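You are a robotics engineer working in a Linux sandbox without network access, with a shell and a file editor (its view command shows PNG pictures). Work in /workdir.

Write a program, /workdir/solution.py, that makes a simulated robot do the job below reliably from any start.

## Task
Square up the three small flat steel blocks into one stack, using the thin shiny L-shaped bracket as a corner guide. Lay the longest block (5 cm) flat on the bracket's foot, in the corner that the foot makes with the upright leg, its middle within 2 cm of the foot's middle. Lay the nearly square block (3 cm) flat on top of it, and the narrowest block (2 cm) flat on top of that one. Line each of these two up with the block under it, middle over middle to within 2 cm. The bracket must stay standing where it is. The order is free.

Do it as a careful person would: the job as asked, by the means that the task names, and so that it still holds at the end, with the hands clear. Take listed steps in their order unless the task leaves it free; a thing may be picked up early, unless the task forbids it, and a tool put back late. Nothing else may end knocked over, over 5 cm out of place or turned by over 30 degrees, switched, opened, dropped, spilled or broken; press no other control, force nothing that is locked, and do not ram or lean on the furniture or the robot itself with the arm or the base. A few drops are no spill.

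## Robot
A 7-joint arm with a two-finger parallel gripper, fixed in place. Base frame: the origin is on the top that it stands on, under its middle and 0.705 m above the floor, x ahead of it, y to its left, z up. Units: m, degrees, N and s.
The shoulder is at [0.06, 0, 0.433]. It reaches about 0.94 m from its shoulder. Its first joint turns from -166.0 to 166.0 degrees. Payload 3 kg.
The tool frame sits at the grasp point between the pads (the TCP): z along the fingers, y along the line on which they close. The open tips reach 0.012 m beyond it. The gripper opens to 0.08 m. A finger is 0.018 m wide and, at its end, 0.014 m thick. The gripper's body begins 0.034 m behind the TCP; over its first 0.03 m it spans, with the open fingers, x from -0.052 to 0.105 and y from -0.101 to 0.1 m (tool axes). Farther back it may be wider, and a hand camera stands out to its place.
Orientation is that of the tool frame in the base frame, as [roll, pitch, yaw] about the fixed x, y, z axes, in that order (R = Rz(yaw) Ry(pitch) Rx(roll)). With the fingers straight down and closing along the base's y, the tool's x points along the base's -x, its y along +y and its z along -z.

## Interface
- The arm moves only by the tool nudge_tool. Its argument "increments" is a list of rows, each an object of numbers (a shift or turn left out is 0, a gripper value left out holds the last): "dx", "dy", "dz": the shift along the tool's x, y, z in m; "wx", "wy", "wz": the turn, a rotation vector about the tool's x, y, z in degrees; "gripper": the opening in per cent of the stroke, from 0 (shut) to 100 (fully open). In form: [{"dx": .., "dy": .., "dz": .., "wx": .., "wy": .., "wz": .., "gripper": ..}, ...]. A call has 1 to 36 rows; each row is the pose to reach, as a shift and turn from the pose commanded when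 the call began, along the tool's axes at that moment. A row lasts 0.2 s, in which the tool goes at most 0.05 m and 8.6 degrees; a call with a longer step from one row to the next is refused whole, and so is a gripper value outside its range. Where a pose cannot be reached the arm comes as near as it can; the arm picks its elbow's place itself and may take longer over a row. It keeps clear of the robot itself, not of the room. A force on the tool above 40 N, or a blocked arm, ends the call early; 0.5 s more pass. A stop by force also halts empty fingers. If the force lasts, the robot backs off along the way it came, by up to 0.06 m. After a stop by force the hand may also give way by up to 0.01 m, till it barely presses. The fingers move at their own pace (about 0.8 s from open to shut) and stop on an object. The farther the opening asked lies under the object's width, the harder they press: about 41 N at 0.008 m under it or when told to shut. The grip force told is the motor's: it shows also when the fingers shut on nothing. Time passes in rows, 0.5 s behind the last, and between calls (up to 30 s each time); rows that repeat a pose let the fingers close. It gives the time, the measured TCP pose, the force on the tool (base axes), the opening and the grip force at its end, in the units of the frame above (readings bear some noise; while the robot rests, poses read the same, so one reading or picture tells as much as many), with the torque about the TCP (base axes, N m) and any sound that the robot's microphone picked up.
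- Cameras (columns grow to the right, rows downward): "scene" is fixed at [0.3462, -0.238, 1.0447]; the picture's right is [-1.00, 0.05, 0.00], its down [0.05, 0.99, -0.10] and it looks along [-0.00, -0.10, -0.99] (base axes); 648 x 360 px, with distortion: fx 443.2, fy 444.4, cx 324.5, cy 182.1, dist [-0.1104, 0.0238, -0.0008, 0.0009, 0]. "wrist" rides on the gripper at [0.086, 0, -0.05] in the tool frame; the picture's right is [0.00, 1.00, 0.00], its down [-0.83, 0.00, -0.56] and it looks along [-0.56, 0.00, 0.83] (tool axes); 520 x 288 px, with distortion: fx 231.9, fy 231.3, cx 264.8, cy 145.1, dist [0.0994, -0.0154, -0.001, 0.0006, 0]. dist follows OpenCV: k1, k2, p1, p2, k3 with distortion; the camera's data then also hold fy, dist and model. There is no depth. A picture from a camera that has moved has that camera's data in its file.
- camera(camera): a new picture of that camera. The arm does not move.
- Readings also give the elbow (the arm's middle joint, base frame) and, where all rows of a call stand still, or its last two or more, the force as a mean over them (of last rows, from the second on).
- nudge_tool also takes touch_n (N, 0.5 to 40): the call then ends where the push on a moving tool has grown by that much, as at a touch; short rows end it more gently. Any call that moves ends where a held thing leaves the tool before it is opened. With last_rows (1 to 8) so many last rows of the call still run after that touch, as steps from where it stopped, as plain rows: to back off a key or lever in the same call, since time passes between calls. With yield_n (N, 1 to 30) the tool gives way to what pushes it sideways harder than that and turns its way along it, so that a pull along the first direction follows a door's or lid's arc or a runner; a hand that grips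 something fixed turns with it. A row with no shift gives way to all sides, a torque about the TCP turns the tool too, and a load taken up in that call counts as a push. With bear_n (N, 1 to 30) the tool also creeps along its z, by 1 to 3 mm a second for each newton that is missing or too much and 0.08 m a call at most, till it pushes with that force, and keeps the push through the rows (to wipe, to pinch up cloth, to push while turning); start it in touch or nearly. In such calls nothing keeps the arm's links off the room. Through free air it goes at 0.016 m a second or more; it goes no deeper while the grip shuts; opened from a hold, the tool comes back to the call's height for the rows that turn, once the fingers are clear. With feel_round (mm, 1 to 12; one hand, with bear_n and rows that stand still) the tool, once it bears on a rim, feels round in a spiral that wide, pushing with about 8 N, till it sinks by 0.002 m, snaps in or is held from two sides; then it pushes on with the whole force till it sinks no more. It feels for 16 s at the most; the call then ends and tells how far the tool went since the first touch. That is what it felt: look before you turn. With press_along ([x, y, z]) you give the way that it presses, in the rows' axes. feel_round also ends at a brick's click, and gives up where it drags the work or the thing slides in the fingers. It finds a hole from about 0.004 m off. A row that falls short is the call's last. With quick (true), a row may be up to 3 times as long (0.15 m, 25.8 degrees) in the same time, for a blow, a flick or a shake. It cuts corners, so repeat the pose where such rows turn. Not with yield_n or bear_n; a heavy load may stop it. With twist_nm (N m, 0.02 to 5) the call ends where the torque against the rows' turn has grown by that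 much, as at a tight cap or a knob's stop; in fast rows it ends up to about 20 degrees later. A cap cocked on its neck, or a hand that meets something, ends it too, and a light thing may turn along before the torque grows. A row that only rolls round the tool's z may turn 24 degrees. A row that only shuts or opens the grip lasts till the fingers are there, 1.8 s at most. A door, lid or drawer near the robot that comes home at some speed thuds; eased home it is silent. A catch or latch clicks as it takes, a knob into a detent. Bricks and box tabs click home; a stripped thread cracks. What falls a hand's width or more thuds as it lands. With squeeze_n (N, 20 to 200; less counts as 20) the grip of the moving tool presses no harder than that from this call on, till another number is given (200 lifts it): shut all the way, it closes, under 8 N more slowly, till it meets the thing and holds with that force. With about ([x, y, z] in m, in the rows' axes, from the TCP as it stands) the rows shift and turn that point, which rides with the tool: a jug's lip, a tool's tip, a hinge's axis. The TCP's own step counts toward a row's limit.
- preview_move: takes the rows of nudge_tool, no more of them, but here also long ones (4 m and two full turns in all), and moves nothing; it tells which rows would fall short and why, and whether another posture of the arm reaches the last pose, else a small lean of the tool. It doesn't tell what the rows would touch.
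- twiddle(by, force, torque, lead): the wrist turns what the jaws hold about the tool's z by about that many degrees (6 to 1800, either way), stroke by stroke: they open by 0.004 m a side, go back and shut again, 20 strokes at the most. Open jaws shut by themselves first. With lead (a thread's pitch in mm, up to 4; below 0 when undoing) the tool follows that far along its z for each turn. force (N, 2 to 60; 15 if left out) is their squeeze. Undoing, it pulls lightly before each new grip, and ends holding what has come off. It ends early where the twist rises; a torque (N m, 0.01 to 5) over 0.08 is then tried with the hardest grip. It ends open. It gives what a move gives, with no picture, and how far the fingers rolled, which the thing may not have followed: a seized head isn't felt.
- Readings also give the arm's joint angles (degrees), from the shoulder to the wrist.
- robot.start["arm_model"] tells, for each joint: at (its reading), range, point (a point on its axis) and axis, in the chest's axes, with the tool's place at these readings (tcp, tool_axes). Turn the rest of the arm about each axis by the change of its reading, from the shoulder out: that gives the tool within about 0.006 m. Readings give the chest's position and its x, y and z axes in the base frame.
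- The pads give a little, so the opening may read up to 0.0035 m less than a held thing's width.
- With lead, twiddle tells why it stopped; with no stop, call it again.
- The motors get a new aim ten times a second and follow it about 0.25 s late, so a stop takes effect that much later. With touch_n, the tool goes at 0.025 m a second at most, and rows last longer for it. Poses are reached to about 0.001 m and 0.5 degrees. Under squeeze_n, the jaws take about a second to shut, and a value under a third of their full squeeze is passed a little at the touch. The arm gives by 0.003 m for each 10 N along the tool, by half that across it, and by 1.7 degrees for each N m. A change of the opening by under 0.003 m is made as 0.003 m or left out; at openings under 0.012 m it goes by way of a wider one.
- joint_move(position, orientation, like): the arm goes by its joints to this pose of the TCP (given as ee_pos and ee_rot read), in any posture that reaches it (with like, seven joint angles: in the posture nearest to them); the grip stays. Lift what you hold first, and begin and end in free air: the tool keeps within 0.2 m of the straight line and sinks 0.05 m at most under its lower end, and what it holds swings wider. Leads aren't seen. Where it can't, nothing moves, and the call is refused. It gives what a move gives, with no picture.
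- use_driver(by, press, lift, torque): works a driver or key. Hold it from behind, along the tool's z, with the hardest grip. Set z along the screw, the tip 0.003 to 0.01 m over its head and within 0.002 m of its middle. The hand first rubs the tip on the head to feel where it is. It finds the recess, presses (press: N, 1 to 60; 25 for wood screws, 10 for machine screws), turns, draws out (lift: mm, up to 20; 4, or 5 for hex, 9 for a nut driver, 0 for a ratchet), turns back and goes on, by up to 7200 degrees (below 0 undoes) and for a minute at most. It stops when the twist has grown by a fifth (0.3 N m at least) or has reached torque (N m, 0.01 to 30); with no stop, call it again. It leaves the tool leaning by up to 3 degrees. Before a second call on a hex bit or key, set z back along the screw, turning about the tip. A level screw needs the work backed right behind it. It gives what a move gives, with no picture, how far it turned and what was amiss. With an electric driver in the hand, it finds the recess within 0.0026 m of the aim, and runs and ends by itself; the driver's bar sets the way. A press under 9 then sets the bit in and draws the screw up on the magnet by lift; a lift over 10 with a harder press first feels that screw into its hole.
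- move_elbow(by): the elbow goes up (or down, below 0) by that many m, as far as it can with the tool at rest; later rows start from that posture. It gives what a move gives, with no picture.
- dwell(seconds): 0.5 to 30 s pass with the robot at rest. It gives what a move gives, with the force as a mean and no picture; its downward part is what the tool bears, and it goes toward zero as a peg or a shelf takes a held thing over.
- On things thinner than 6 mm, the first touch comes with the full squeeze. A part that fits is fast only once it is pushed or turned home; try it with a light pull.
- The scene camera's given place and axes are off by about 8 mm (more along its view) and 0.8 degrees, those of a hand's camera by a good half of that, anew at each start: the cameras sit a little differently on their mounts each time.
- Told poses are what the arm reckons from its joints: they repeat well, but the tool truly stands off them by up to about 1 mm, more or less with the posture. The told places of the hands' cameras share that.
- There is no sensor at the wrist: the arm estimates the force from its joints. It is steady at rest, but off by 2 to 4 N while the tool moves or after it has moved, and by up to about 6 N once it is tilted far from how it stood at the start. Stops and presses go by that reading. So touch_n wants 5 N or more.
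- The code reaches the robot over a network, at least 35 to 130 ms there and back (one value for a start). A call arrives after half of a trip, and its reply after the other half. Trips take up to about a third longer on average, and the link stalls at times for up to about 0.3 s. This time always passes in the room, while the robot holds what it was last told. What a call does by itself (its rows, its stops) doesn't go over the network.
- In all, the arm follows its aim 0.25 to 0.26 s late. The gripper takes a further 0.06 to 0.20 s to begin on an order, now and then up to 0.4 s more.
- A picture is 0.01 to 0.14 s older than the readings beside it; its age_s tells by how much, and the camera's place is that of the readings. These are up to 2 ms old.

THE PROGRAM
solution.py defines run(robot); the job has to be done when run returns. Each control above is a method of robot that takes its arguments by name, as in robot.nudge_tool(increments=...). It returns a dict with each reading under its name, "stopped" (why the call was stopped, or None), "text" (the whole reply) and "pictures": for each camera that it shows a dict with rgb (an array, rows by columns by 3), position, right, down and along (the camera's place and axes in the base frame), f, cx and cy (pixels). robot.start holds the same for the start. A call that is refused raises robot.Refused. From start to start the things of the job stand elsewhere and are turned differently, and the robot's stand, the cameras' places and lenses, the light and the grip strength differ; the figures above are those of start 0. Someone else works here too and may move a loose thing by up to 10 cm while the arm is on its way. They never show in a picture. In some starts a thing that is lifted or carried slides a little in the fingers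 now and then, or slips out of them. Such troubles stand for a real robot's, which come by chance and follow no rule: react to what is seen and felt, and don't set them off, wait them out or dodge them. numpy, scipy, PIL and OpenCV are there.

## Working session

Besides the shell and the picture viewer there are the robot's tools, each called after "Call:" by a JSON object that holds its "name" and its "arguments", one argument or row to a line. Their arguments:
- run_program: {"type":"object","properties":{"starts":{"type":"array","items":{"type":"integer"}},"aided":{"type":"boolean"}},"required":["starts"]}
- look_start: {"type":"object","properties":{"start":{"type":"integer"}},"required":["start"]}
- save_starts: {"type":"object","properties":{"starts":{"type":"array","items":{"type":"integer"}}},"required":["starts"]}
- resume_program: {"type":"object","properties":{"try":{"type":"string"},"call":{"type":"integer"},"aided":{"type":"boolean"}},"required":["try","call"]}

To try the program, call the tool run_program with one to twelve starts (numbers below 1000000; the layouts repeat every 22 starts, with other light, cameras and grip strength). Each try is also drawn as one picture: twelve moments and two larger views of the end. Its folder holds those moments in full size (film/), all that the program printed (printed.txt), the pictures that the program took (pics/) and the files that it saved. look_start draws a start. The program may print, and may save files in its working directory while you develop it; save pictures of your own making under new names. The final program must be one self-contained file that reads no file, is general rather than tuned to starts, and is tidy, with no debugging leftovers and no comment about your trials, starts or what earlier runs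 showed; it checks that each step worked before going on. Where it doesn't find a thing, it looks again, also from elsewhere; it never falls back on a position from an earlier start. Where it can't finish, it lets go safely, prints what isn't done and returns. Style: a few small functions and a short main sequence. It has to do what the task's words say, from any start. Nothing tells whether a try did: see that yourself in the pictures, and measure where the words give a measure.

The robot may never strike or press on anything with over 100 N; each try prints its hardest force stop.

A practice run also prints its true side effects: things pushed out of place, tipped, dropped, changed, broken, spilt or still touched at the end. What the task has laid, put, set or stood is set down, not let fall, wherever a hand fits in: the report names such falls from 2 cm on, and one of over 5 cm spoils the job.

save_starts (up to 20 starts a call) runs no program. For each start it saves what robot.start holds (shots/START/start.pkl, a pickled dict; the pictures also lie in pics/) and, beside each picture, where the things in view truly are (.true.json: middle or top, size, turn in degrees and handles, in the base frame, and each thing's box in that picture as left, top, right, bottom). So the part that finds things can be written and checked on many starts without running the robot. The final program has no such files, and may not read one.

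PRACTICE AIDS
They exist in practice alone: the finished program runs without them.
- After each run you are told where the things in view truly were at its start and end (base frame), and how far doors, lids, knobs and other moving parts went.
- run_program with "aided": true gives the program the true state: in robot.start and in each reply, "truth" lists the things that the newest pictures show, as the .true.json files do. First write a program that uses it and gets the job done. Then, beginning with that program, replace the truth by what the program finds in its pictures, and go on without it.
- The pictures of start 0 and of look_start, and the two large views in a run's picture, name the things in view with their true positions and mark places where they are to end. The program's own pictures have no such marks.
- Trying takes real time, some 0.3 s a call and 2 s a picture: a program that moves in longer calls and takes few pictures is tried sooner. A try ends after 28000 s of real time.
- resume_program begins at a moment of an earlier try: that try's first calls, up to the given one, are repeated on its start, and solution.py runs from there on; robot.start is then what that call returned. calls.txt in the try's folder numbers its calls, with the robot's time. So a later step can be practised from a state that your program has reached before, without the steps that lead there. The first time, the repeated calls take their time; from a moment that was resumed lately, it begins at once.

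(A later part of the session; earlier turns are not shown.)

```bash
cd /workdir/dev && wc p3_job.py && head -c 28000 p3_job.py
```

```text
  478  2994 26277 p3_job.py


# ---------------------------------------------------------------- the hand

Grasp = namedtuple("Grasp", "hold entry rest span cost")
FINGER = Shape("finger",
               [[-0.009, 0, -0.012], [0.009, 0.014, 0.012]], [[-0.011, 0.004, -0.034], [0.011, 0.027, -0.012]])
PALM = Shape("palm",
             [[-0.022, -0.101, -0.07], [0.022, 0.101, -0.034]], [[-0.032, -0.101, -0.15], [0.032, 0.101, -0.07]],
             [[-0.052, -0.017, -0.08], [-0.022, 0.017, -0.042]], [[0.022, -0.015, -0.095], [0.106, 0.015, -0.05]])
SKIN = np.array([*itertools.product((-0.025, 0.025), np.linspace(-0.11, 0.11, 9), [-0.032]),
                 *itertools.product((-0.045, 0.045), (-0.11, -0.04, 0.04, 0.11), (-0.075, -0.11)),
                 *itertools.product((-0.06, 0.11), (-0.02, 0.02), [-0.042]),
                 *itertools.product([0], (-0.05, -0.03, 0.03, 0.05), [0.008])])  # points just outside the hand
PLINTH = np.array([[[-0.2, -0.16, 0], [0.143, 0.216, 0.1]]])  # the arm keeps its hand out of this box about its foot


def grasps(block, upright):
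    """Ways to grasp a block, given how far its numbered face looks up (from -1 to 1).

    hold, entry: the tool in the block's frame, once shut and before. rest: the pose to set the block on the table in,
    as flat as the hand can lean, or on edge as a step to turn it over. span: the width held. cost: how odd the way is.
    """
    rows, offsets = [], {0: 0, -0.2: 0.3, 0.2: 0.3, -0.48: 5, 0.48: 5}
    kinds = [(SIDES[0], 0, 0)] + (upright < 0.7) * [(SIDES[1], 85, 10 * (upright > -0.7)), (SIDES[1], 0, 20)]
    for (side, swing, extra), across, lean, offset, skew in itertools.product(
            kinds, (0, 1), range(-80, 81, 10), offsets, (0, -15, 15)):
        length, span = 2 * block.boxes[0, 1, [across, 1 - across]]
        tips = 0.012 * np.cos(np.radians(lean)) + 0.009 * abs(np.sin(np.radians(lean)))
        hold = side @ turn("z", 90 * across) @ tool_pose([offset * length, 0, tips + 0.001], 0, lean)
        entry = frame(hold[:3, 3], (turn("z", skew) @ hold)[:3, :3])
        final = lean - np.copysign(swing, lean) if swing else np.clip(lean, -30, 40)
        rest = tool_pose([0, 0, 0], 0, final) @ np.linalg.inv(hold)
        corners = apply(rest, block.corners[0])
        rest = shift(*-corners.mean(0)[:2], -corners[:, 2].min()) @ rest
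        cost = (max(abs(lean), abs(final)) - 20) ** 2 / 400 + 0.7 * (lean < 0) + offsets[offset] + 0.1 * abs(skew)
        if apply(rest @ hold, np.concatenate(PALM.corners))[:, 2].min() > 0.003:
            rows.append((hold, entry, rest, span, cost + across + extra))
    return Grasp(*map(np.array, zip(*rows)))


def clutter(views, points):
    """From 0 to 1: how steadily the pictures show something other than a bare surface at the points."""
    shown = covered = np.zeros(points.shape[:-1])
    for view in views:
        pixels = view.project(apply(np.linalg.inv(view.pose), points))
        known = view.read(view.known, pixels)
        shown, covered = shown + known, covered + known * (1 - view.read(view.bare, pixels))
    return ((covered + 0.2) / (shown + 0.5)) ** 4


# ---------------------------------------------------------------- looking

def outlines(count):
    """The shapes that the bracket may show after so many blocks were stacked on it."""
    return [BRACKET, STACKS[count]] if count else [BRACKET]


class Bench:
    """Finds the things with the cameras and keeps track of where they are."""

    def __init__(self, arm):
        self.arm = arm
        self.eye = np.linalg.inv(arm.pose) @ View(arm.robot.start["pictures"]["wrist"]).pose
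        self.mount = None  # the wrist camera's true pose in its told one
        self.places, self.traces = {}, {}  # poses of things that were found; spots where the others may be
        self.views, self.table = [], [np.zeros(2)]  # pictures of the bench; spots known to be on the table
        self.limits = dict.fromkeys(BLOCKS, 0.002)  # how far from its seat a block counts as stacked
        self.tumbled = set()  # blocks that may not lie flat with their number up
        self.load = {}  # while the bracket is looked for: the blocks that lay on it, with their poses in its frame
        self.disturbed = False  # whether the stack needs another look

    def seat(self, block):
        return self.places[BRACKET] @ SEATS[BLOCKS.index(block)]

    def lies_well(self, block):
        if block not in self.places or BRACKET not in self.places:
            return False
        offsets = apply(self.places[block] @ FLIPS - self.seat(block), block.corners[0])
        return np.linalg.norm(offsets, axis=2).max(1).min() < self.limits[block]

    def stacked(self):
        return list(itertools.takewhile(self.lies_well, BLOCKS))

    def height(self, block):
        """How far a block is raised from lying flat on the table, in steps of 2 mm."""
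        return max(0, round(((self.places[block] @ shift(z=THICK / 2))[2, 3] - THICK / 2) / 0.002))

    def lose(self, shape):
        self.traces[shape] = self.places.pop(shape)[:2, 3]

    def release(self, block, pose, flat):
        """Notes where a block has left the hand; unless it was laid flat, it may have ended up in any stance."""
        self.places[block] = pose
        self.tumbled.discard(block)
        if not flat:
            self.tumbled.add(block)
            self.lose(block)

    def photograph(self):
        picture = self.arm.robot.camera(camera="wrist")["pictures"]["wrist"]
        view = View(picture, np.eye(4) if self.mount is None else self.mount)
        finger = np.concatenate(FINGER.corners) + [0, self.arm.reply["width"] / 2, 0]
        return view.without(self.arm.pose, [finger, finger * [1, -1, 1]], 5)

    def look_at(self, spot, height, heading):
        """A picture of a spot on the table, with the hand as near to the heading as the arm allows."""
        turns, leans = np.array(list(itertools.product(range(-180, 180, 20), (0, 20, 35, -15)))).T
        poses = np.array([tool_pose([0, 0, height], heading + extra, lean) for extra, lean in zip(turns, leans)])
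        eyes = poses @ self.eye
        poses[:, :2, 3] = spot - eyes[:, :2, 3] + eyes[:, :2, 2] * (eyes[:, 2, 3] / eyes[:, 2, 2])[:, None]
        reached = self.arm.chain.postures(poses)[1]
        if not reached.any():
            raise Setback("a spot is out of the camera's reach")
        cost = np.abs(turns) + 1.5 * np.abs(leans - 5) + 30 * self.arm.reluctance(poses)
        self.arm.travel(poses[reached][cost[reached].argmin()])
        return self.photograph()

    def circle(self, sides):
        """Pictures of the bracket from several sides, each aimed at a spot in its frame."""
        bracket = self.places[BRACKET]
        return [self.look_at((bracket @ shift(*aim))[:2, 3], HOVER, yaw_of(bracket) + side) for side, aim in sides]

    def past_leg(self, view):
        return view.without(self.places[BRACKET], BRACKET.corners[1:])

    def note(self, view):
        """Takes in the things that a picture shows on the table."""
        slack, loose = 0.004 * (self.mount is None), BLOCKS[len(self.stacked()) + len(self.load):]
        if BRACKET not in self.places:
            found = sightings(view, [*outlines(len(self.load)), *loose], slack)
            self.believe(view, [seen._replace(shape=BRACKET) for seen in found if seen.shape not in BLOCKS])
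        while BRACKET in self.places and self.load:
            block, pose = self.load.popitem()
            self.places[block] = self.places[BRACKET] @ pose
        for shape, pose in self.places.items():
            if shape is BRACKET or self.height(shape) > 0:
                view = view.without(pose, shape.corners)
        self.believe(view, sightings(view, loose, slack))
        self.keep(view)

    def believe(self, view, found):
        """Clear sightings become places, doubtful ones traces to follow up."""
        for shape in {seen.shape: None for seen in found}:
            seen = max((seen for seen in found if seen.shape is shape), key=lambda seen: seen.trust + seen.shown)
            x, y, depth = (np.linalg.inv(view.pose) @ seen.pose)[:3, 3]
            rivals = [other for other, pose in self.places.items()
                      if other is not shape and apart(pose, seen.pose) < 0.02]
            clear = seen.trust > 0.66 and seen.shown > 0.9 and np.hypot(x, y) < 0.75 * depth < 0.3
            if clear and BRACKET not in rivals and (shape is BRACKET or not self.tumbled):
                for other in rivals:
                    self.lose(other)
                self.places[shape] = seen.pose
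            elif seen.trust > 0.6 and not rivals and shape not in self.places and depth < 0.5:
                self.traces.setdefault(shape, seen.pose[:2, 3])

    def keep(self, view):
        """Keeps a picture as evidence of what else stands on the table."""
        for shape, pose in self.places.items():
            view = view.without(pose, shape.corners, 8)
        self.views.append(view)

    def follow(self, shape):
        """Looks at a thing's trace, from one side after another, until it is found."""
        spot, heading, views = self.traces.pop(shape), heading_of(self.arm.pose), []
        for side in (0,) if self.mount is None else (0, 90, 180, 270):
            with contextlib.suppress(Setback):
                views.append(self.look_at(spot, HOVER if side else HIGH, heading + side))
                self.note(views[-1])
            if shape in self.places:
                return
        if len(views) > 1 and BRACKET in self.places:
            self.inspect(shape, [self.past_leg(view) for view in views], spot)

    def inspect(self, block, views, spot):
        """Finds how a block has come to lie, and on which side its number is."""
        pose, support = locate(block, views, spot, self.places)
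        if support > 0.7:
            pose = max(pose @ SIDES, key=lambda side: number_shown(views, side) + 0.3 * side[2, 2])
            self.places[block] = pose
            self.tumbled = self.tumbled - {block} if pose[2, 2] > 0.999 else self.tumbled | {block}

    def likely_spots(self):
        """Spots and heights to look from: what the scene camera suggests, then ever wider around the known things."""
        scene = View(self.arm.robot.camera(camera="scene")["pictures"]["scene"])
        hints = sorted(sightings(scene, [BRACKET, *BLOCKS], count=100), key=lambda seen: -seen.trust)
        for rank, seen in enumerate(hints):
            if seen.trust > 0.55 and all(apart(seen.pose, pose) > 0.03 for pose in self.places.values()):
                yield seen.pose[:2, 3], HIGH if rank < 2 else CLEAR
        anchors = self.table[1:] + [pose[:2, 3] for pose in self.places.values() or [seen.pose for seen in hints[:3]]]
        grid = np.mgrid[-0.9:0.9:0.13, -0.9:0.9:0.13].reshape(2, -1).T
        distance = np.linalg.norm(grid[:, None] - np.reshape(anchors, (-1, 2)), axis=2).min(1, initial=1)
        for spot in grid[np.argsort(distance)[:(distance < 0.2).sum()]]:
            yield spot, HIGH

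    def find(self, shapes):
        """Follows the traces and looks at one likely spot after another; tells whether the things were found."""
        spots, followed, heading = self.likely_spots(), [], heading_of(self.arm.pose)
        while missing := [shape for shape in shapes if shape not in self.places]:
            shape = next((shape for shape in missing if shape in self.traces), None)
            with contextlib.suppress(Setback):
                if shape and sum(np.linalg.norm(spot - self.traces[shape]) < 0.03 for spot in followed) > 1:
                    del self.traces[shape]
                elif shape:
                    followed.append(self.traces[shape])
                    self.follow(shape)
                elif look := next(spots, None):
                    self.note(self.look_at(*look, heading))
                    heading += 110 * all(shape not in self.places for shape in missing)
                else:
                    return False
        return True

    def place_bracket(self, pose, support):
        """Takes over a fit of the bracket; after a poor one, it has to be looked for again."""
        if support < 0.55:
            self.load = {block: np.linalg.inv(self.places[BRACKET]) @ self.places[block] for block in self.stacked()}
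            for shape in [BRACKET, *self.load]:
                self.lose(shape)
            raise Setback("the bracket is not where it was")
        self.places[BRACKET] = pose

    def calibrate(self):
        """Finds how the wrist camera sits on its mount, and the bracket's exact place, from all four sides."""
        views = self.circle([(0, (0, 0.05)), (90, (0.05, 0)), (180, (0, 0.05)), (270, (0.05, 0))])
        pose, support, mount = refit(BRACKET, views, self.places[BRACKET], (0.008, 0.008), FLAT,
                                     [0.004] * 3 + [0.008] * 3, reaches=(16, 13, 10, 8, 6, 4, 3, 2, 2))
        self.place_bracket(pose, support)
        self.mount = mount
        for view in self.views + views:
            view.pose = view.pose @ mount
        for view in views:
            self.note(view)
        self.table += [pose[:2, 3] for pose in self.places.values()]

    def review(self):
        """Looks from all sides whether the bracket and the blocks on it are where they are thought to be."""
        stacked, covered = self.stacked(), False
        views = self.circle([(180, (0.03, 0)), (90, (0.02, 0)), (0, (0, 0)), (270, (0.02, 0))])
        fits = [refit(shape, views, self.places[BRACKET], (0.008, 0.008))[:2] for shape in outlines(len(stacked))]
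        self.place_bracket(*max(fits, key=lambda fitted: fitted[1]))
        views = [self.past_leg(view) for view in views]
        for block in BLOCKS[len(stacked):]:
            fallen = block in self.tumbled and block in self.traces and block not in self.places
            if fallen and apart(shift(*self.traces[block]), self.places[BRACKET]) < 0.08:
                self.inspect(block, views, self.traces[block])
            if block in self.places and self.height(block) > 0:
                views, covered = [view.without(self.places[block], block.corners) for view in views], True
        for block in reversed(stacked):
            pose, support, _ = refit(TOPS[block], views, self.places[block], (0.012, 0.008))
            if support > 0.64:
                self.places[block], covered = pose, True
                views = [view.without(pose, block.corners) for view in views]
            elif not covered:
                self.release(block, self.places[block], False)
        self.limits.update(dict.fromkeys(self.stacked(), 0.015))
        self.disturbed = False

    def survey(self):
        """Brings the places up to date; tells whether a block is due and at hand."""
        self.find([BRACKET, *BLOCKS] if self.mount is None else [BRACKET])
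        if BRACKET not in self.places:
            return False
        if self.mount is None:
            self.calibrate()
        if self.disturbed:
            self.review()
        while loose := BLOCKS[len(self.stacked()):]:
            if loose[0] in self.places and self.height(loose[0]) == 0:
                self.lose(loose[0])
            if not self.find([block for block in loose if block is loose[0] or block in self.traces]):
                return loose[0] in self.places
            if not self.lies_well(loose[0]):
                return True
        return False

    def confirm(self, block):
        """Makes sure that a block is still where it was, and places it more exactly."""
        view = self.photograph()
        pose, support, _ = refit(block, [self.past_leg(view)], self.places[block], (0.004, 0.004))
        if support < 0.5:
            self.lose(block)
            raise self.arm.fail(f"the {block.name} is not where it was")
        if self.height(block) == 0:
            self.places[block] = pose
        self.keep(view)


# ---------------------------------------------------------------- handling

class Stacker:
    """Picks the blocks up and lays them down."""

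    def __init__(self, arm, bench):
        self.arm, self.bench, self.block, self.grasp = arm, bench, None, None

    def hazard(self, poses, opening, block):
        """How risky tool poses are; infinite where the arm cannot take them or would meet a known thing."""
        palm, opening = apply(poses, np.concatenate(PALM.corners)), np.broadcast_to(opening, poses.shape[:-2])
        tips = apply(poses, FINGER.corners[0] * [1, 0, 1])[..., 2].min(-1) - np.abs(poses[..., 2, 1]) * opening / 2
        free = (gap_to(PLINTH, palm) > 0) & (palm[..., 2].min(-1) > 0.003) & (tips > -0.002)
        risk = np.full(free.shape, np.inf)
        if free.any():
            risk[free] = self.risk(poses[free], opening[free, None], block)
        return risk

    def risk(self, poses, opening, block):
        """A cost for coming near known things, clutter and the joints' limits."""
        chain = self.arm.chain
        (low, reached), (high, above) = chain.postures(poses), chain.postures(at_height(poses, HOVER))
        _, axes, joints = chain.forward(low)
        forearm = np.stack([joints[:, 5] + along * (joints[:, 3] - joints[:, 5]) + aside * axes[:, 5]
                            for along in (0, 0.2) for aside in (-0.07, 0, 0.07)], 1)
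        things = np.concatenate([[[0, 0, 1]]] + [apply(pose, other.points) for other, pose in self.bench.places.items()
                                                 if other is not block])
        things = things[things[:, 2] > poses[:, 2, 3].min() - 0.0125]
        local = apply(np.linalg.inv(poses), things)
        folded = np.dstack([local[..., 0], np.abs(local[..., 1]) - opening / 2, local[..., 2]])
        gap = np.min([gap_to(PALM.boxes, local), gap_to(FINGER.boxes, folded), forearm[..., 2].min(1) - 0.06,
                      np.linalg.norm(forearm[:, :, None] - things, axis=3).min((1, 2)) - 0.065], 0)
        under = np.concatenate([apply(poses, SKIN), forearm - [0, 0, 0.06]], 1)
        risk = (clutter(self.bench.views, under) * np.interp(under[..., 2], [0.02, 0.06, 0.13], [6, 2, 0])).sum(1)
        risk += 10 * np.clip(1 - gap / 0.018, 0, 1) ** 2 + 20 * np.abs(poses[:, 2, 1]) + self.arm.reluctance(poses)
        risk += np.clip(1 - np.minimum(low - chain.low, chain.high - low).min(1) / 0.1, 0, 1)
        return np.where(reached & above & (np.abs(low - high).max(1) < 1) & (gap > 0.003), risk, np.inf)

    def free_spots(self, block):
        """Poses on bare table, between the places where things have lain."""
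        table = np.array(self.bench.table)
        spots = [0.8 * (a + part * (b - a)) + 0.2 * table.mean(0)
                 for a, b in itertools.combinations(table, 2) for part in (0.25, 0.5, 0.75, 1)]
        spots = [shift(*spot) for spot in np.unique(np.round(np.divide(spots, 0.04)), axis=0) * 0.04]
        return np.array([spot @ turn("z", yaw) for spot in spots for yaw in range(0, 360, 30)
                         if all(apart(spot, pose) > 0.075 for other, pose in self.bench.places.items()
                                if other is not block)])

    def plan(self, block, aside):
        """The grasp and the pose to lay a block down in: its seat, or a spot from where it can be grasped anew."""
        starts, ends = self.bench.places[block] @ FLIPS, self.bench.seat(block) @ FLIPS
        ways = grasps(block, float(starts[0, 2, 2]))
        take = ways.cost + self.hazard(starts[:, None] @ ways.entry, ways.span + 0.024, block)
        put = self.hazard(ends[:, None] @ ways.hold, ways.span + 0.012, block)
        direct, last = take.min(0) + put.min(0), ways.cost + put.min(0)
        way, cost = direct.argmin(), np.inf if aside else direct.min()
        end, least = ends[put[:, way].argmin()], take.min() + (0 if aside else last.min() + 2)
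        if cost > least:
            spots, first = self.free_spots(block), take.min(0).argmin()
            tool, flat = ways.rest[first] @ ways.hold[first], ways.rest[first, 2, 2] > 0.3
            anew = FLIPS @ ways.hold[last.argmin()] if flat else FLIPS[1:] @ tool  # on edge: from the far side
            again = self.hazard(spots @ anew[:, None], WIDTH + 0.024, block).min(0).clip(0, 30)
            stop = self.hazard(spots @ tool, ways.span[first] + 0.012, block)
            detour = least + stop + again + apart(spots, starts[0])
            if detour.min() < cost:
                way, cost, end = first, detour.min(), spots[detour.argmin()] @ ways.rest[first]
        if np.isinf(cost):
            self.bench.lose(block)
            raise Setback(f"there is no way to move the {block.name}")
        self.bench.places[block] = starts[take[:, way].argmin()]
        return Grasp(*(values[way] for values in ways)), end

    def pick(self, block, grasp):
        """Closes in on a block, with two more looks at it, grips it and lifts it."""
        arm, bench = self.arm, self.bench
        arm.grip(grasp.span + 0.024)
        arm.travel(at_height(bench.places[block] @ grasp.entry, HOVER))
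        for clearance in (0.03, 0.005):
            bench.confirm(block)
            tool = bench.places[block] @ grasp.entry
            arm.glide(at_height(tool, arm.pose[2, 3]))
            if arm.lower(shift(z=clearance) @ tool, 0.025, 8):
                bench.disturbed = True
                raise arm.fail(f"the hand met something on its way to the {block.name}")
        arm.lower(tool, 0.005, 6)
        bench.lose(block)
        bench.disturbed = True
        arm.grip(0)
        if abs(arm.reply["width"] - grasp.span) > 0.004:
            bench.tumbled.add(block)
            raise arm.fail(f"the fingers missed the {block.name}")
        self.block, self.grasp, arm.held = block, grasp, arm.reply["width"]
        arm.rise()

    def back(self, pose, distance):
        """The pose moved away from the bracket's leg."""
        return frame(distance * self.bench.places[BRACKET][:3, 0]) @ pose

    def check_load(self, end):
        """From just short of the bracket: sees how the block sits in the fingers and that the bracket is there."""
        arm, bench = self.arm, self.bench
        arm.travel(at_height(self.back(end, 0.03) @ self.grasp.hold, HOVER))
        view = bench.photograph()
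        pose, support, _ = refit(TOPS[self.block], [view], arm.pose @ np.linalg.inv(self.grasp.hold), (0.016, 0),
                                 [0.004, 0, 0.001, 0, 0, 0])
        if support < 0.5:
            raise arm.fail(f"the {self.block.name} does not sit well in the fingers")
        self.grasp = self.grasp._replace(hold=np.linalg.inv(pose) @ arm.pose)
        views, stack = [view.without(pose, self.block.corners, 4).without_glare()], STACKS[len(bench.stacked())]
        in_view = rate(stack, views, bench.places[BRACKET][None])[1][0] > 0.3
        if in_view and refit(stack, views, bench.places[BRACKET], (0, 0))[1] < 0.4:
            raise arm.fail("the bracket seems to have moved")

    def set_down(self, end, run_in=0.0):
        """Lowers the held block short of its pose, eases it there, and lets go once it is felt to rest."""
        arm, tool = self.arm, end @ self.grasp.hold
        short = self.back(tool, run_in) if run_in else tool
        (arm.glide if run_in else arm.travel)(at_height(short, HOVER))
        touched = arm.lower(shift(z=0.005) @ short, 0.025, 8)
        if arm.pose[2, 3] > tool[2, 3] + 0.01:
            raise arm.fail(f"the {self.block.name} met something on its way down")
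        arm.glide(at_height(tool, arm.pose[2, 3] + 0.002 * touched), 0.015)
        if not arm.lower(shift(z=-0.005) @ tool, 0.005, 6):
            raise arm.fail(f"nothing bears the {self.block.name}")
        self.bench.release(self.block, end, end[2, 2] > 0.999)
        self.block = None
        arm.grip(self.grasp.span + 0.012)
        arm.rise()

    def move_next(self):
        """Moves the block that is due toward its seat, or clears away what lies in its way."""
        bench = self.bench
        due, *later = BLOCKS[len(bench.stacked()):]
        in_way = [block for block in later if block in bench.places
                  and (bench.height(block) > 0 or apart(bench.places[block], bench.seat(due)) < 0.055)]
        block = max([*in_way, due], key=bench.height)
        grasp, end = self.plan(block, bool(in_way))
        self.pick(block, grasp)
        if apart(end, bench.seat(block)) > 0.001:
            return self.set_down(end)
        self.check_load(end)
        self.set_down(self.back(end, 0.0005), 0.008)
        bench.limits[block] = min(0.015, bench.limits[block] + 0.004)

    def free_hand(self):
        """Puts down what the hand still holds, and leaves it open above the things."""
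        arm, bench = self.arm, self.bench
        if self.block and not arm.held:
            bench.release(self.block, arm.pose, False)
            self.block = None
        if self.block:
            spots = self.free_spots(self.block) @ self.grasp.rest
            cost = self.hazard(spots @ self.grasp.hold, self.grasp.span + 0.012, self.block)
            self.set_down(spots[np.argmin(cost + 5 * apart(spots, shift(*bench.traces[self.block])))])
        if arm.pose[2, 3] < 0.07:
            arm.grip(max(arm.reply["width"] + 0.012, WIDTH + 0.024))
        arm.rise()
        arm.grip(0.08)

    def withdraw(self):
        """Lets go safely, whatever has happened, and lifts the hand clear."""
        for _ in range(3):
            with contextlib.suppress(Setback):
                self.free_hand()
                return self.arm.rise(HIGH)
        with contextlib.suppress(Setback):
            if self.block:
                self.arm.lower(at_height(self.arm.pose, 0), 0.02, 6)
            self.arm.grip(0.08)
            self.arm.rise(HIGH)


def run(robot):
    arm = Arm(robot)
    bench = Bench(arm)
    stacker, setbacks = Stacker(arm, bench), Counter()
    for _ in range(45):
        try:
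            stacker.free_hand()
            if not bench.survey():
                break
            stacker.move_next()
        except Setback as setback:
            print(f"Setback: {setback}")
            setbacks[str(setback)] += 1
            if setbacks[str(setback)] > 14:
                break
    stacker.withdraw()
    for block in BLOCKS[len(bench.stacked()):]:
        print(f"Not done: the {block.name} is not on the stack.")
```

Call:
{"name": "run_program", "arguments": {
  "starts": [320,321,322,323,324,325,326,327,328,329,330]
}}

```text
start 320: the program ran to its end; ended at 193 s after 111 calls; force stops 0; side effects: none; picture: runs/027_start320/film.png
truly, at the start (base frame, m): 50 mm gauge block middle [0.707, -0.02, 0.005], turned -129.0 degrees; angle bracket middle [0.597, 0.112, 0.03], turned 96.0 degrees; 30 mm gauge block middle [0.457, -0.067, 0.005], turned 47.0 degrees; 20 mm gauge block middle [0.631, -0.044, 0.005], turned -98.0 degrees; scanner power key middle [0.261, 0.198, 0.07], slid to -0.0 (shut 0.0, open 0.002); lens shutter middle [0.426, 0.307, 0.037], slid to 0.0 (shut 0.0, open 0.034); scanner scan key middle [0.261, 0.238, 0.07], slid to -0.0 (shut 0.0, open 0.002); red scanner panel middle [0.301, 0.32, 0.05], turned 0.0 degrees; turntable plate middle [0.77, 0.33, 0.037], turned to 0.0 degrees (shut 0.0, open 360.0); scanning turntable middle [0.77, 0.315, 0.015], turned 0.0 degrees; turntable switch middle [0.836, 0.208, 0.039], slid to 0.0 (shut 0.0, open 0.018)
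truly, at the end (base frame, m): 50 mm gauge block middle [0.598, 0.11, 0.007], turned 96.0 degrees; angle bracket middle [0.597, 0.112, 0.03], turned 96.0 degrees; 30 mm gauge block middle [0.598, 0.11, 0.016], turned 96.0 degrees; 20 mm gauge block middle [0.598, 0.11, 0.025], turned -84.0 degrees; turntable switch middle [0.836, 0.208, 0.039], slid to 0.0 (shut 0.0, open 0.018); turntable plate middle [0.77, 0.33, 0.037], turned to 0.0 degrees (shut 0.0, open 360.0); scanning turntable middle [0.77, 0.315, 0.015], turned 0.0 degrees; lens shutter middle [0.426, 0.307, 0.037], slid to 0.0 (shut 0.0, open 0.034); primed door hinge half middle [0.96, 0.22, 0.029], turned 20.0 degrees; red scanner panel middle [0.301, 0.32, 0.05], turned 0.0 degrees; scanner power key middle [0.261, 0.198, 0.07], slid to -0.0 (shut 0.0, open 0.002); scanner scan key middle [0.261, 0.238, 0.07], slid to -0.0 (shut 0.0, open 0.002); cast bearing flange middle [0.97, 0.36, 0.025], turned 0.0 degrees
truly, parts that move: scanner power key slides from 0 (shut) to 2 (open) mm: -0 at the start, -0 to -0 on the way, -0 at the end; lens shutter slides from 0 (shut) to 34 (open) mm: 0 at the start, 0 to 0 on the way, 0 at the end; scanner scan key slides from 0 (shut) to 2 (open) mm: -0 at the start, -0 to -0 on the way, -0 at the end; turntable plate turns from 0 (shut) to 360 (open) degrees: 0 at the start, 0 to 0 on the way, 0 at the end; turntable switch slides from 0 (shut) to 18 (open) mm: 0 at the start, 0 to 0 on the way, 0 at the end

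start 321: the program ran to its end; ended at 202 s after 129 calls; force stops 0; side effects: none; picture: runs/027_start321/film.png
truly, at the start (base frame, m): 50 mm gauge block middle [0.879, 0.083, 0.005], turned 32.0 degrees; angle bracket middle [0.769, 0.047, 0.03], turned -147.0 degrees; 30 mm gauge block middle [0.421, 0.105, 0.005], turned 87.0 degrees; 20 mm gauge block middle [0.572, 0.078, 0.005], turned -126.0 degrees; lens shutter middle [0.576, 0.307, 0.037], slid to 0.0 (shut 0.0, open 0.034); red scanner panel middle [0.451, 0.32, 0.05], turned 0.0 degrees
truly, at the end (base frame, m): 50 mm gauge block middle [0.775, 0.051, 0.007], turned 34.0 degrees; angle bracket middle [0.774, 0.049, 0.03], turned -146.0 degrees; 30 mm gauge block middle [0.776, 0.051, 0.016], turned 34.0 degrees; 20 mm gauge block middle [0.778, 0.052, 0.025], turned -146.0 degrees; turntable switch middle [0.986, 0.208, 0.039], slid to 0.0 (shut 0.0, open 0.018); scanning turntable middle [0.92, 0.315, 0.015], turned 0.0 degrees; turntable plate middle [0.92, 0.33, 0.037], turned to 0.0 degrees (shut 0.0, open 360.0); scanner power key middle [0.411, 0.198, 0.07], slid to -0.0 (shut 0.0, open 0.002); scanner scan key middle [0.411, 0.238, 0.07], slid to -0.0 (shut 0.0, open 0.002); red scanner panel middle [0.451, 0.32, 0.05], turned 0.0 degrees; primed door hinge half middle [1.11, 0.22, 0.029], turned 20.0 degrees
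truly, parts that move: lens shutter slides from 0 (shut) to 34 (open) mm: 0 at the start, 0 to 0 on the way, 0 at the end; scanner power key slides from 0 (shut) to 2 (open) mm: -0 at the start, -0 to -0 on the way, -0 at the end; scanner scan key slides from 0 (shut) to 2 (open) mm: -0 at the start, -0 to -0 on the way, -0 at the end; battery latch turns from 0 (shut) to 90 (open) degrees: 0 at the start, 0 to 0 on the way, 0 at the end; turntable switch slides from 0 (shut) to 18 (open) mm: 0 at the start, 0 to 0 on the way, 0 at the end; turntable plate turns from 0 (shut) to 360 (open) degrees: 0 at the start, 0 to 0 on the way, 0 at the end

start 322: the program ran to its end; ended at 188 s after 106 calls; force stops 0; side effects: gauge block tipped; gauge block on the floor; gauge block was dropped, not set down; picture: runs/027_start322/film.png
truly, at the start (base frame, m): 50 mm gauge block middle [0.624, -0.112, 0.005], turned 162.0 degrees; angle bracket middle [0.708, -0.094, 0.03], turned 164.0 degrees; 30 mm gauge block middle [0.619, 0.041, 0.005], turned 18.0 degrees; 20 mm gauge block middle [0.378, -0.081, 0.005], turned -157.0 degrees
truly, at the end (base frame, m): angle bracket middle [0.708, -0.094, 0.03], turned 164.0 degrees; 30 mm gauge block middle [0.619, 0.041, 0.005], turned 18.0 degrees; 20 mm gauge block middle [0.378, -0.081, 0.005], turned -157.0 degrees; turntable switch middle [0.786, 0.208, 0.039], slid to 0.0 (shut 0.0, open 0.018); turntable plate middle [0.72, 0.33, 0.037], turned to 0.0 degrees (shut 0.0, open 360.0); scanning turntable middle [0.72, 0.315, 0.015], turned 0.0 degrees; primed door hinge half middle [0.91, 0.22, 0.029], turned 20.0 degrees; cast bearing flange middle [0.92, 0.36, 0.025], turned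 0.0 degrees; lab beaker middle [0.8, 0.52, 0.048], turned 0.0 degrees; lens shutter middle [0.376, 0.307, 0.037], slid to 0.0 (shut 0.0, open 0.034); microfibre cloth middle [1.127, 0.248, 0.003], its own corners [[1.027, 0.145, 0.003], [1.224, 0.146, 0.003], [1.224, 0.344, 0.003], [1.027, 0.343, 0.004]], 100% lying open; bright steel bracket middle [0.55, 0.56, 0.02], turned 0.0 degrees
truly, parts that move: scanner power key slides from 0 (shut) to 2 (open) mm: -0 at the start, -0 to -0 on the way, -0 at the end; scanner scan key slides from 0 (shut) to 2 (open) mm: -0 at the start, -0 to -0 on the way, -0 at the end; lens shutter slides from 0 (shut) to 34 (open) mm: 0 at the start, 0 to 0 on the way, 0 at the end; turntable switch slides from 0 (shut) to 18 (open) mm: 0 at the start, 0 to 0 on the way, 0 at the end; turntable plate turns from 0 (shut) to 360 (open) degrees: 0 at the start, 0 to 0 on the way, 0 at the end
Setback: a block slipped out of the fingers
Not done: the 5 cm block is not on the stack.
Not done: the 3 cm block is not on the stack.
Not done: the 2 cm block is not on the stack.

start 323: the program ran to its end; ended at 219 s after 128 calls; force stops 0; side effects: none; picture: runs/027_start323/film.png
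truly, at the start (base frame, m): 50 mm gauge block middle [0.892, 0.056, 0.005], turned -42.0 degrees; angle bracket middle [0.497, 0.091, 0.03], turned 20.0 degrees; 30 mm gauge block middle [0.633, -0.019, 0.005], turned -26.0 degrees; 20 mm gauge block middle [0.703, 0.026, 0.005], turned 84.0 degrees
truly, at the end (base frame, m): 50 mm gauge block middle [0.494, 0.09, 0.007], turned -159.0 degrees; angle bracket middle [0.496, 0.091, 0.03], turned 21.0 degrees; 30 mm gauge block middle [0.493, 0.09, 0.016], turned -160.0 degrees; 20 mm gauge block middle [0.494, 0.091, 0.025], turned -160.0 degrees; lens shutter middle [0.376, 0.307, 0.037], slid to 0.0 (shut 0.0, open 0.034); turntable switch middle [0.786, 0.208, 0.039], slid to 0.0 (shut 0.0, open 0.018); scanning turntable middle [0.72, 0.315, 0.015], turned 0.0 degrees; turntable plate middle [0.72, 0.33, 0.037], turned to 0.0 degrees (shut 0.0, open 360.0); scanner power key middle [0.211, 0.198, 0.07], slid to -0.0 (shut 0.0, open 0.002); scanner scan key middle [0.211, 0.238, 0.07], slid to -0.0 (shut 0.0, open 0.002); red scanner panel middle [0.251, 0.32, 0.05], turned 0.0 degrees; primed door hinge half middle [0.91, 0.22, 0.029], turned 20.0 degrees
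truly, parts that move: turntable switch slides from 0 (shut) to 18 (open) mm: 0 at the start, 0 to 0 on the way, 0 at the end; lens shutter slides from 0 (shut) to 34 (open) mm: 0 at the start, 0 to 0 on the way, 0 at the end; turntable plate turns from 0 (shut) to 360 (open) degrees: 0 at the start, 0 to 0 on the way, 0 at the end; scanner power key slides from 0 (shut) to 2 (open) mm: -0 at the start, -0 to -0 on the way, -0 at the end; scanner scan key slides from 0 (shut) to 2 (open) mm: -0 at the start, -0 to -0 on the way, -0 at the end
Setback: the 2 cm block is not where it was

start 324: the program ran to its end; ended at 660 s after 403 calls; force stops 3, the hardest at 40 N; side effects: none; picture: runs/027_start324/film.png
truly, at the start (base frame, m): 50 mm gauge block middle [0.532, -0.673, 0.005], turned 169.0 degrees; angle bracket middle [0.234, -0.303, 0.03], turned -178.0 degrees; 30 mm gauge block middle [0.258, -0.17, 0.005], turned -89.0 degrees; 20 mm gauge block middle [0.289, -0.442, 0.005], turned 6.0 degrees; turntable switch middle [0.632, -0.338, 0.039], slid to 0.0 (shut 0.0, open 0.018)
truly, at the end (base frame, m): 50 mm gauge block middle [0.238, -0.303, 0.007], turned -178.0 degrees; angle bracket middle [0.236, -0.303, 0.03], turned -178.0 degrees; 30 mm gauge block middle [0.211, -0.084, 0.005], turned -87.0 degrees; 20 mm gauge block middle [0.289, -0.442, 0.005], turned 6.0 degrees; scanner power key middle [0.218, 0.062, 0.07], slid to -0.0 (shut 0.0, open 0.002); scanner scan key middle [0.247, 0.09, 0.07], slid to -0.0 (shut 0.0, open 0.002); lens shutter middle [0.412, 0.022, 0.037], slid to 0.0 (shut 0.0, open 0.034); red scanner panel middle [0.333, 0.12, 0.05], turned -45.0 degrees; battery latch middle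 [0.361, 0.212, 0.106], turned to 0.0 degrees (shut 0.0, open 90.0); battery pack middle [0.375, 0.226, 0.084], turned -45.0 degrees
truly, parts that move: turntable switch slides from 0 (shut) to 18 (open) mm: 0 at the start, 0 to 0 on the way, 0 at the end; scanner power key slides from 0 (shut) to 2 (open) mm: -0 at the start, -0 to -0 on the way, -0 at the end; lens shutter slides from 0 (shut) to 34 (open) mm: 0 at the start, 0 to 0 on the way, 0 at the end; scanner scan key slides from 0 (shut) to 2 (open) mm: -0 at the start, -0 to -0 on the way, -0 at the end; battery latch turns from 0 (shut) to 90 (open) degrees: 0 at the start, 0 to 0 on the way, 0 at the end; turntable plate turns from 0 (shut) to 360 (open) degrees: 0 at the start, 0 to 0 on the way, 0 at the end
Setback: the 3 cm block is not where it was
Setback: the hand met something on its way to the 3 cm block
Setback: the hand met something on its way to the 3 cm block
Setback: a move was refused: it found no way there; nothing moved
Setback: the hand met something on its way to the 3 cm block
Setback: the hand met something on its way to the 3 cm block
Setback: the hand met something on its way to the 3 cm block
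Setback: the hand met something on its way to the 3 cm block
Setback: a move was refused: it found no way there; nothing moved
Setback: the hand met something on its way to the 3 cm block
Setback: the hand met something on its way to the 3 cm block
Setback: the hand met something on its way to the 3 cm block
Setback: the hand met something on its way to the 3 cm block
Setback: the hand met something on its way to the 3 cm block
Setback: the hand met something on its way to the 3 cm block
Setback: the hand met something on its way to the 3 cm block
Setback: the hand met something on its way to the 3 cm block
Setback: the hand met something on its way to the 3 cm block
Not done: the 3 cm block is not on the stack.
Not done: the 2 cm block is not on the stack.

start 325: the program ran to its end; ended at 613 s after 343 calls; force stops 0; side effects: none; picture: runs/027_start325/film.png
truly, at the start (base frame, m): 50 mm gauge block middle [0.886, 0.023, 0.005], turned -35.0 degrees; angle bracket middle [0.502, 0.025, 0.03], turned -96.0 degrees; 30 mm gauge block middle [0.317, 0.058, 0.005], turned -148.0 degrees; 20 mm gauge block middle [0.7, -0.099, 0.005], turned 76.0 degrees; lens shutter middle [0.376, 0.307, 0.037], slid to 0.0 (shut 0.0, open 0.034); red scanner panel middle [0.251, 0.32, 0.05], turned 0.0 degrees; battery latch middle [0.206, 0.405, 0.106], turned to 0.0 degrees (shut 0.0, open 90.0); battery pack middle [0.206, 0.425, 0.084], turned 0.0 degrees; bright steel bracket middle [0.55, 0.56, 0.02], turned 0.0 degrees; turntable plate middle [0.72, 0.33, 0.037], turned to 0.0 degrees (shut 0.0, open 360.0); scanning turntable middle [0.72, 0.315, 0.015], turned 0.0 degrees; turntable switch middle [0.786, 0.208, 0.039], slid to 0.0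 (shut 0.0, open 0.018); battery pack middle [0.152, 0.65, 0.047], turned 0.0 degrees; battery charger middle [0.17, 0.65, 0.02], turned 0.0 degrees
truly, at the end (base frame, m): 50 mm gauge block middle [0.503, 0.027, 0.007], turned -95.0 degrees; angle bracket middle [0.502, 0.025, 0.03], turned -95.0 degrees; 30 mm gauge block middle [0.503, 0.027, 0.016], turned 85.0 degrees; 20 mm gauge block middle [0.503, 0.026, 0.025], turned -94.0 degrees; scanner power key middle [0.211, 0.198, 0.07], slid to -0.0 (shut 0.0, open 0.002); lens shutter middle [0.376, 0.307, 0.037], slid to 0.0 (shut 0.0, open 0.034); scanner scan key middle [0.211, 0.238, 0.07], slid to -0.0 (shut 0.0, open 0.002); red scanner panel middle [0.251, 0.32, 0.05], turned 0.0 degrees; turntable switch middle [0.786, 0.208, 0.039], slid to 0.0 (shut 0.0, open 0.018); scanning turntable middle [0.72, 0.315, 0.015], turned 0.0 degrees; turntable plate middle [0.72, 0.33, 0.037], turned to 0.0 degrees (shut 0.0, open 360.0)
truly, parts that move: lens shutter slides from 0 (shut) to 34 (open) mm: 0 at the start, 0 to 0 on the way, 0 at the end; battery latch turns from 0 (shut) to 90 (open) degrees: 0 at the start, 0 to 0 on the way, 0 at the end; turntable plate turns from 0 (shut) to 360 (open) degrees: 0 at the start, 0 to 0 on the way, 0 at the end; turntable switch slides from 0 (shut) to 18 (open) mm: 0 at the start, 0 to 0 on the way, 0 at the end; scanner power key slides from 0 (shut) to 2 (open) mm: -0 at the start, -0 to -0 on the way, -0 at the end; scanner scan key slides from 0 (shut) to 2 (open) mm: -0 at the start, -0 to -0 on the way, -0 at the end
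Setback: a block slipped out of the fingers
Setback: a block slipped out of the fingers
Setback: a block slipped out of the fingers
Setback: a block slipped out of the fingers
Setback: a block slipped out of the fingers
Setback: a block slipped out of the fingers

start 326: the program ran to its end; ended at 268 s after 164 calls; force stops 0; side effects: none; picture: runs/027_start326/film.png
truly, at the start (base frame, m): 50 mm gauge block middle [0.882, -0.108, 0.005], turned 118.0 degrees; angle bracket middle [0.615, -0.042, 0.03], turned 154.0 degrees; 30 mm gauge block middle [0.296, -0.108, 0.005], turned -82.0 degrees; 20 mm gauge block middle [0.679, 0.018, 0.005], turned 7.0 degrees
truly, at the end (base frame, m): 50 mm gauge block middle [0.618, -0.043, 0.007], turned -26.0 degrees; angle bracket middle [0.616, -0.042, 0.03], turned 153.0 degrees; 30 mm gauge block middle [0.618, -0.043, 0.016], turned 154.0 degrees; 20 mm gauge block middle [0.62, -0.045, 0.025], turned 153.0 degrees; turntable switch middle [0.786, 0.208, 0.039], slid to 0.0 (shut 0.0, open 0.018); scanning turntable middle [0.72, 0.315, 0.015], turned 0.0 degrees; turntable plate middle [0.72, 0.33, 0.037], turned to 0.0 degrees (shut 0.0, open 360.0); primed door hinge half middle [0.91, 0.22, 0.029], turned 20.0 degrees; lens shutter middle [0.376, 0.307, 0.037], slid to 0.0 (shut 0.0, open 0.034)
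truly, parts that move: turntable switch slides from 0 (shut) to 18 (open) mm: 0 at the start, 0 to 0 on the way, 0 at the end; turntable plate turns from 0 (shut) to 360 (open) degrees: 0 at the start, 0 to 0 on the way, 0 at the end; lens shutter slides from 0 (shut) to 34 (open) mm: 0 at the start, 0 to 0 on the way, 0 at the end; scanner power key slides from 0 (shut) to 2 (open) mm: -0 at the start, -0 to -0 on the way, -0 at the end; scanner scan key slides from 0 (shut) to 2 (open) mm: -0 at the start, -0 to -0 on the way, -0 at the end

start 327: the program ran to its end; ended at 420 s after 254 calls; force stops 0; side effects: gauge block tipped; gauge block on the floor; gauge block was dropped, not set down; picture: runs/027_start327/film.png
truly, at the start (base frame, m): 50 mm gauge block middle [0.72, -0.077, 0.005], turned -66.0 degrees; angle bracket middle [0.813, 0.091, 0.03], turned -161.0 degrees; 30 mm gauge block middle [0.282, 0.041, 0.005], turned -18.0 degrees; 20 mm gauge block middle [0.355, -0.106, 0.005], turned 141.0 degrees; lens shutter middle [0.376, 0.307, 0.037], slid to 0.0 (shut 0.0, open 0.034); turntable switch middle [0.786, 0.208, 0.039], slid to 0.0 (shut 0.0, open 0.018); turntable plate middle [0.72, 0.33, 0.037], turned to 0.0 degrees (shut 0.0, open 360.0); scanning turntable middle [0.72, 0.315, 0.015], turned 0.0 degrees
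truly, at the end (base frame, m): 50 mm gauge block middle [0.817, 0.092, 0.007], turned -161.0 degrees; angle bracket middle [0.815, 0.092, 0.03], turned -161.0 degrees; 30 mm gauge block middle [0.818, 0.092, 0.016], turned -161.0 degrees; 20 mm gauge block middle [0.534, -0.189, -0.7], turned 58.0 degrees
truly, parts that move: lens shutter slides from 0 (shut) to 34 (open) mm: 0 at the start, 0 to 0 on the way, 0 at the end; turntable switch slides from 0 (shut) to 18 (open) mm: 0 at the start, 0 to 0 on the way, 0 at the end; turntable plate turns from 0 (shut) to 360 (open) degrees: 0 at the start, 0 to 0 on the way, 0 at the end; scanner power key slides from 0 (shut) to 2 (open) mm: -0 at the start, -0 to -0 on the way, -0 at the end; scanner scan key slides from 0 (shut) to 2 (open) mm: -0 at the start, -0 to -0 on the way, -0 at the end
Setback: a block slipped out of the fingers
Setback: a block slipped out of the fingers
Setback: a block slipped out of the fingers
Not done: the 2 cm block is not on the stack.

start 328: the program ran to its end; ended at 204 s after 120 calls; force stops 0; side effects: none; picture: runs/027_start328/film.png
truly, at the start (base frame, m): 50 mm gauge block middle [0.502, -0.565, 0.005], turned -158.0 degrees; angle bracket middle [0.364, -0.389, 0.03], turned -148.0 degrees; 30 mm gauge block middle [0.12, -0.223, 0.005], turned 5.0 degrees; 20 mm gauge block middle [0.418, -0.31, 0.005], turned 163.0 degrees; scanner power key middle [0.289, -0.009, 0.07], slid to -0.0 (shut 0.0, open 0.002); scanner scan key middle [0.317, 0.019, 0.07], slid to -0.0 (shut 0.0, open 0.002)
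truly, at the end (base frame, m): 50 mm gauge block middle [0.366, -0.388, 0.007], turned 32.0 degrees; angle bracket middle [0.364, -0.388, 0.03], turned -148.0 degrees; 30 mm gauge block middle [0.367, -0.387, 0.016], turned -149.0 degrees; 20 mm gauge block middle [0.367, -0.387, 0.025], turned 33.0 degrees; lens shutter middle [0.483, -0.049, 0.037], slid to 0.0 (shut 0.0, open 0.034); turntable switch middle [0.703, -0.408, 0.039], slid to 0.0 (shut 0.0, open 0.018); red scanner panel middle [0.403, 0.049, 0.05], turned -45.0 degrees; scanning turntable middle [0.732, -0.286, 0.015], turned -45.0 degrees
truly, parts that move: scanner power key slides from 0 (shut) to 2 (open) mm: -0 at the start, -0 to -0 on the way, -0 at the end; scanner scan key slides from 0 (shut) to 2 (open) mm: -0 at the start, -0 to -0 on the way, -0 at the end; turntable switch slides from 0 (shut) to 18 (open) mm: 0 at the start, 0 to 0 on the way, 0 at the end; turntable plate turns from 0 (shut) to 360 (open) degrees: 0 at the start, 0 to 0 on the way, 0 at the end; lens shutter slides from 0 (shut) to 34 (open) mm: 0 at the start, 0 to 0 on the way, 0 at the end; battery latch turns from 0 (shut) to 90 (open) degrees: 0 at the start, 0 to 0 on the way, 0 at the end

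start 329: the program ran to its end; ended at 260 s after 152 calls; force stops 0; side effects: none; picture: runs/027_start329/film.png
truly, at the start (base frame, m): 50 mm gauge block middle [0.768, -0.023, 0.005], turned -96.0 degrees; angle bracket middle [0.616, 0.006, 0.03], turned 18.0 degrees; 30 mm gauge block middle [0.607, 0.073, 0.005], turned -27.0 degrees; 20 mm gauge block middle [0.32, -0.066, 0.005], turned 0.0 degrees; lens shutter middle [0.376, 0.307, 0.037], slid to 0.0 (shut 0.0, open 0.034); red scanner panel middle [0.251, 0.32, 0.05], turned 0.0 degrees; bright steel bracket middle [0.55, 0.56, 0.02], turned 0.0 degrees; turntable plate middle [0.72, 0.33, 0.037], turned to 0.0 degrees (shut 0.0, open 360.0); scanning turntable middle [0.72, 0.315, 0.015], turned 0.0 degrees; calibration block middle [0.42, 0.67, 0.045], turned 8.0 degrees
truly, at the end (base frame, m): 50 mm gauge block middle [0.617, 0.006, 0.007], turned -163.0 degrees; angle bracket middle [0.616, 0.006, 0.03], turned 18.0 degrees; 30 mm gauge block middle [0.615, 0.005, 0.016], turned 18.0 degrees; 20 mm gauge block middle [0.613, 0.005, 0.025], turned 18.0 degrees; turntable switch middle [0.786, 0.208, 0.039], slid to 0.0 (shut 0.0, open 0.018); scanning turntable middle [0.72, 0.315, 0.015], turned 0.0 degrees; turntable plate middle [0.72, 0.33, 0.037], turned to 0.0 degrees (shut 0.0, open 360.0); primed door hinge half middle [0.91, 0.22, 0.029], turned 20.0 degrees; lens shutter middle [0.376, 0.307, 0.037], slid to 0.0 (shut 0.0, open 0.034)
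truly, parts that move: lens shutter slides from 0 (shut) to 34 (open) mm: 0 at the start, 0 to 0 on the way, 0 at the end; turntable plate turns from 0 (shut) to 360 (open) degrees: 0 at the start, 0 to 0 on the way, 0 at the end; turntable switch slides from 0 (shut) to 18 (open) mm: 0 at the start, 0 to 0 on the way, 0 at the end; scanner power key slides from 0 (shut) to 2 (open) mm: -0 at the start, -0 to -0 on the way, -0 at the end
Setback: the 2 cm block is not where it was

start 330: the program ran to its end; ended at 475 s after 262 calls; force stops 0; side effects: none; picture: runs/027_start330/film.png
truly, at the start (base frame, m): 50 mm gauge block middle [0.68, -0.544, 0.005], turned 167.0 degrees; angle bracket middle [0.554, -0.475, 0.03], turned -157.0 degrees; 30 mm gauge block middle [0.352, -0.262, 0.005], turned -154.0 degrees; 20 mm gauge block middle [0.184, -0.307, 0.005], turned 29.0 degrees
truly, at the end (base frame, m): 50 mm gauge block middle [0.557, -0.475, 0.007], turned 24.0 degrees; angle bracket middle [0.554, -0.475, 0.03], turned -156.0 degrees; 30 mm gauge block middle [0.558, -0.474, 0.016], turned -157.0 degrees; 20 mm gauge block middle [0.557, -0.474, 0.025], turned 24.0 degrees; turntable switch middle [0.632, -0.338, 0.039], slid to 0.0 (shut 0.0, open 0.018); primed door hinge half middle [0.728, -0.418, 0.029], turned -25.0 degrees; scanning turntable middle [0.661, -0.216, 0.015], turned -45.0 degrees; turntable plate middle [0.672, -0.205, 0.037], turned to 0.0 degrees (shut 0.0, open 360.0); cast bearing flange middle [0.834, -0.325, 0.025], turned -45.0 degrees; microfibre cloth middle [0.901, -0.551, 0.003], its own corners [[0.758, -0.553, 0.003], [0.898, -0.692, 0.003], [1.038, -0.551, 0.003], [0.898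, -0.413, 0.004]], 100% lying open
truly, parts that move: turntable switch slides from 0 (shut) to 18 (open) mm: 0 at the start, 0 to 0 on the way, 0 at the end; turntable plate turns from 0 (shut) to 360 (open) degrees: 0 at the start, 0 to 0 on the way, 0 at the end; scanner power key slides from 0 (shut) to 2 (open) mm: -0 at the start, -0 to -0 on the way, -0 at the end; scanner scan key slides from 0 (shut) to 2 (open) mm: -0 at the start, -0 to -0 on the way, -0 at the end; lens shutter slides from 0 (shut) to 34 (open) mm: 0 at the start, 0 to 0 on the way, 0 at the end; battery latch turns from 0 (shut) to 90 (open) degrees: 0 at the start, 0 to 0 on the way, 0 at the end
Setback: a block slipped out of the fingers
Setback: a block slipped out of the fingers
Setback: a block slipped out of the fingers
Setback: a block slipped out of the fingers
```

```bash
cd /workdir; ls runs/027_start322 runs/027_start322/pics | head -60; cat runs/027_start322/calls.txt | cut -c1-260 | sed -n 20,75p
```

```text
runs/027_start322:
calls.txt
film
film.png
pics
printed.txt
solution.py

runs/027_start322/pics:
000_scene.json
000_scene.png
000_wrist.json
000_wrist.png
002_scene.json
002_scene.png
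005_wrist.json
005_wrist.png
008_wrist.json
008_wrist.png
010_wrist.json
010_wrist.png
012_wrist.json
012_wrist.png
015_wrist.json
015_wrist.png
017_wrist.json
017_wrist.png
020_wrist.json
020_wrist.png
022_wrist.json
022_wrist.png
026_wrist.json
026_wrist.png
030_wrist.json
030_wrist.png
040_wrist.json
040_wrist.png
042_wrist.json
042_wrist.png
045_wrist.json
045_wrist.png
047_wrist.json
047_wrist.png
050_wrist.json
050_wrist.png
052_wrist.json
052_wrist.png
055_wrist.json
055_wrist.png
057_wrist.json
057_wrist.png
058_scene.json
058_scene.png
061_wrist.json
061_wrist.png
063_wrist.json
063_wrist.png
066_wrist.json
066_wrist.png
069_wrist.json
20 29.0 s nudge_tool
21 32.1 s joint_move
22 32.1 s camera
23 33.2 s nudge_tool
24 37.1 s nudge_tool
25 37.1 s camera
26 38.2 s nudge_tool
27 39.9 s nudge_tool
28 41.9 s nudge_tool
29 43.5 s nudge_tool
30 45.3 s nudge_tool
31 46.9 s nudge_tool
32 51.8 s joint_move
33 51.9 s camera
34 54.7 s joint_move
35 54.8 s camera
36 57.8 s joint_move
37 57.9 s camera
38 60.9 s joint_move
39 60.9 s camera
40 63.4 s joint_move
41 63.5 s camera
42 66.7 s joint_move
43 66.7 s camera
44 69.9 s joint_move
45 69.9 s camera
46 73.0 s joint_move
47 73.0 s camera
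48 74.1 s camera
49 83.2 s joint_move
50 83.3 s camera
51 87.3 s joint_move
52 87.3 s camera
53 91.2 s joint_move
54 91.2 s camera
55 93.4 s joint_move
56 94.5 s joint_move
57 94.6 s camera
58 99.7 s joint_move
59 101.5 s joint_move
60 101.6 s camera
61 105.2 s joint_move
62 105.2 s camera
63 108.7 s joint_move
64 108.7 s camera
65 115.9 s joint_move
66 116.0 s camera
67 119.6 s joint_move
68 119.6 s camera
69 123.2 s joint_move
70 124.8 s joint_move
71 124.8 s camera
72 129.0 s joint_move
73 133.1 s joint_move
74 134.0 s joint_move
75 134.0 s camera
```

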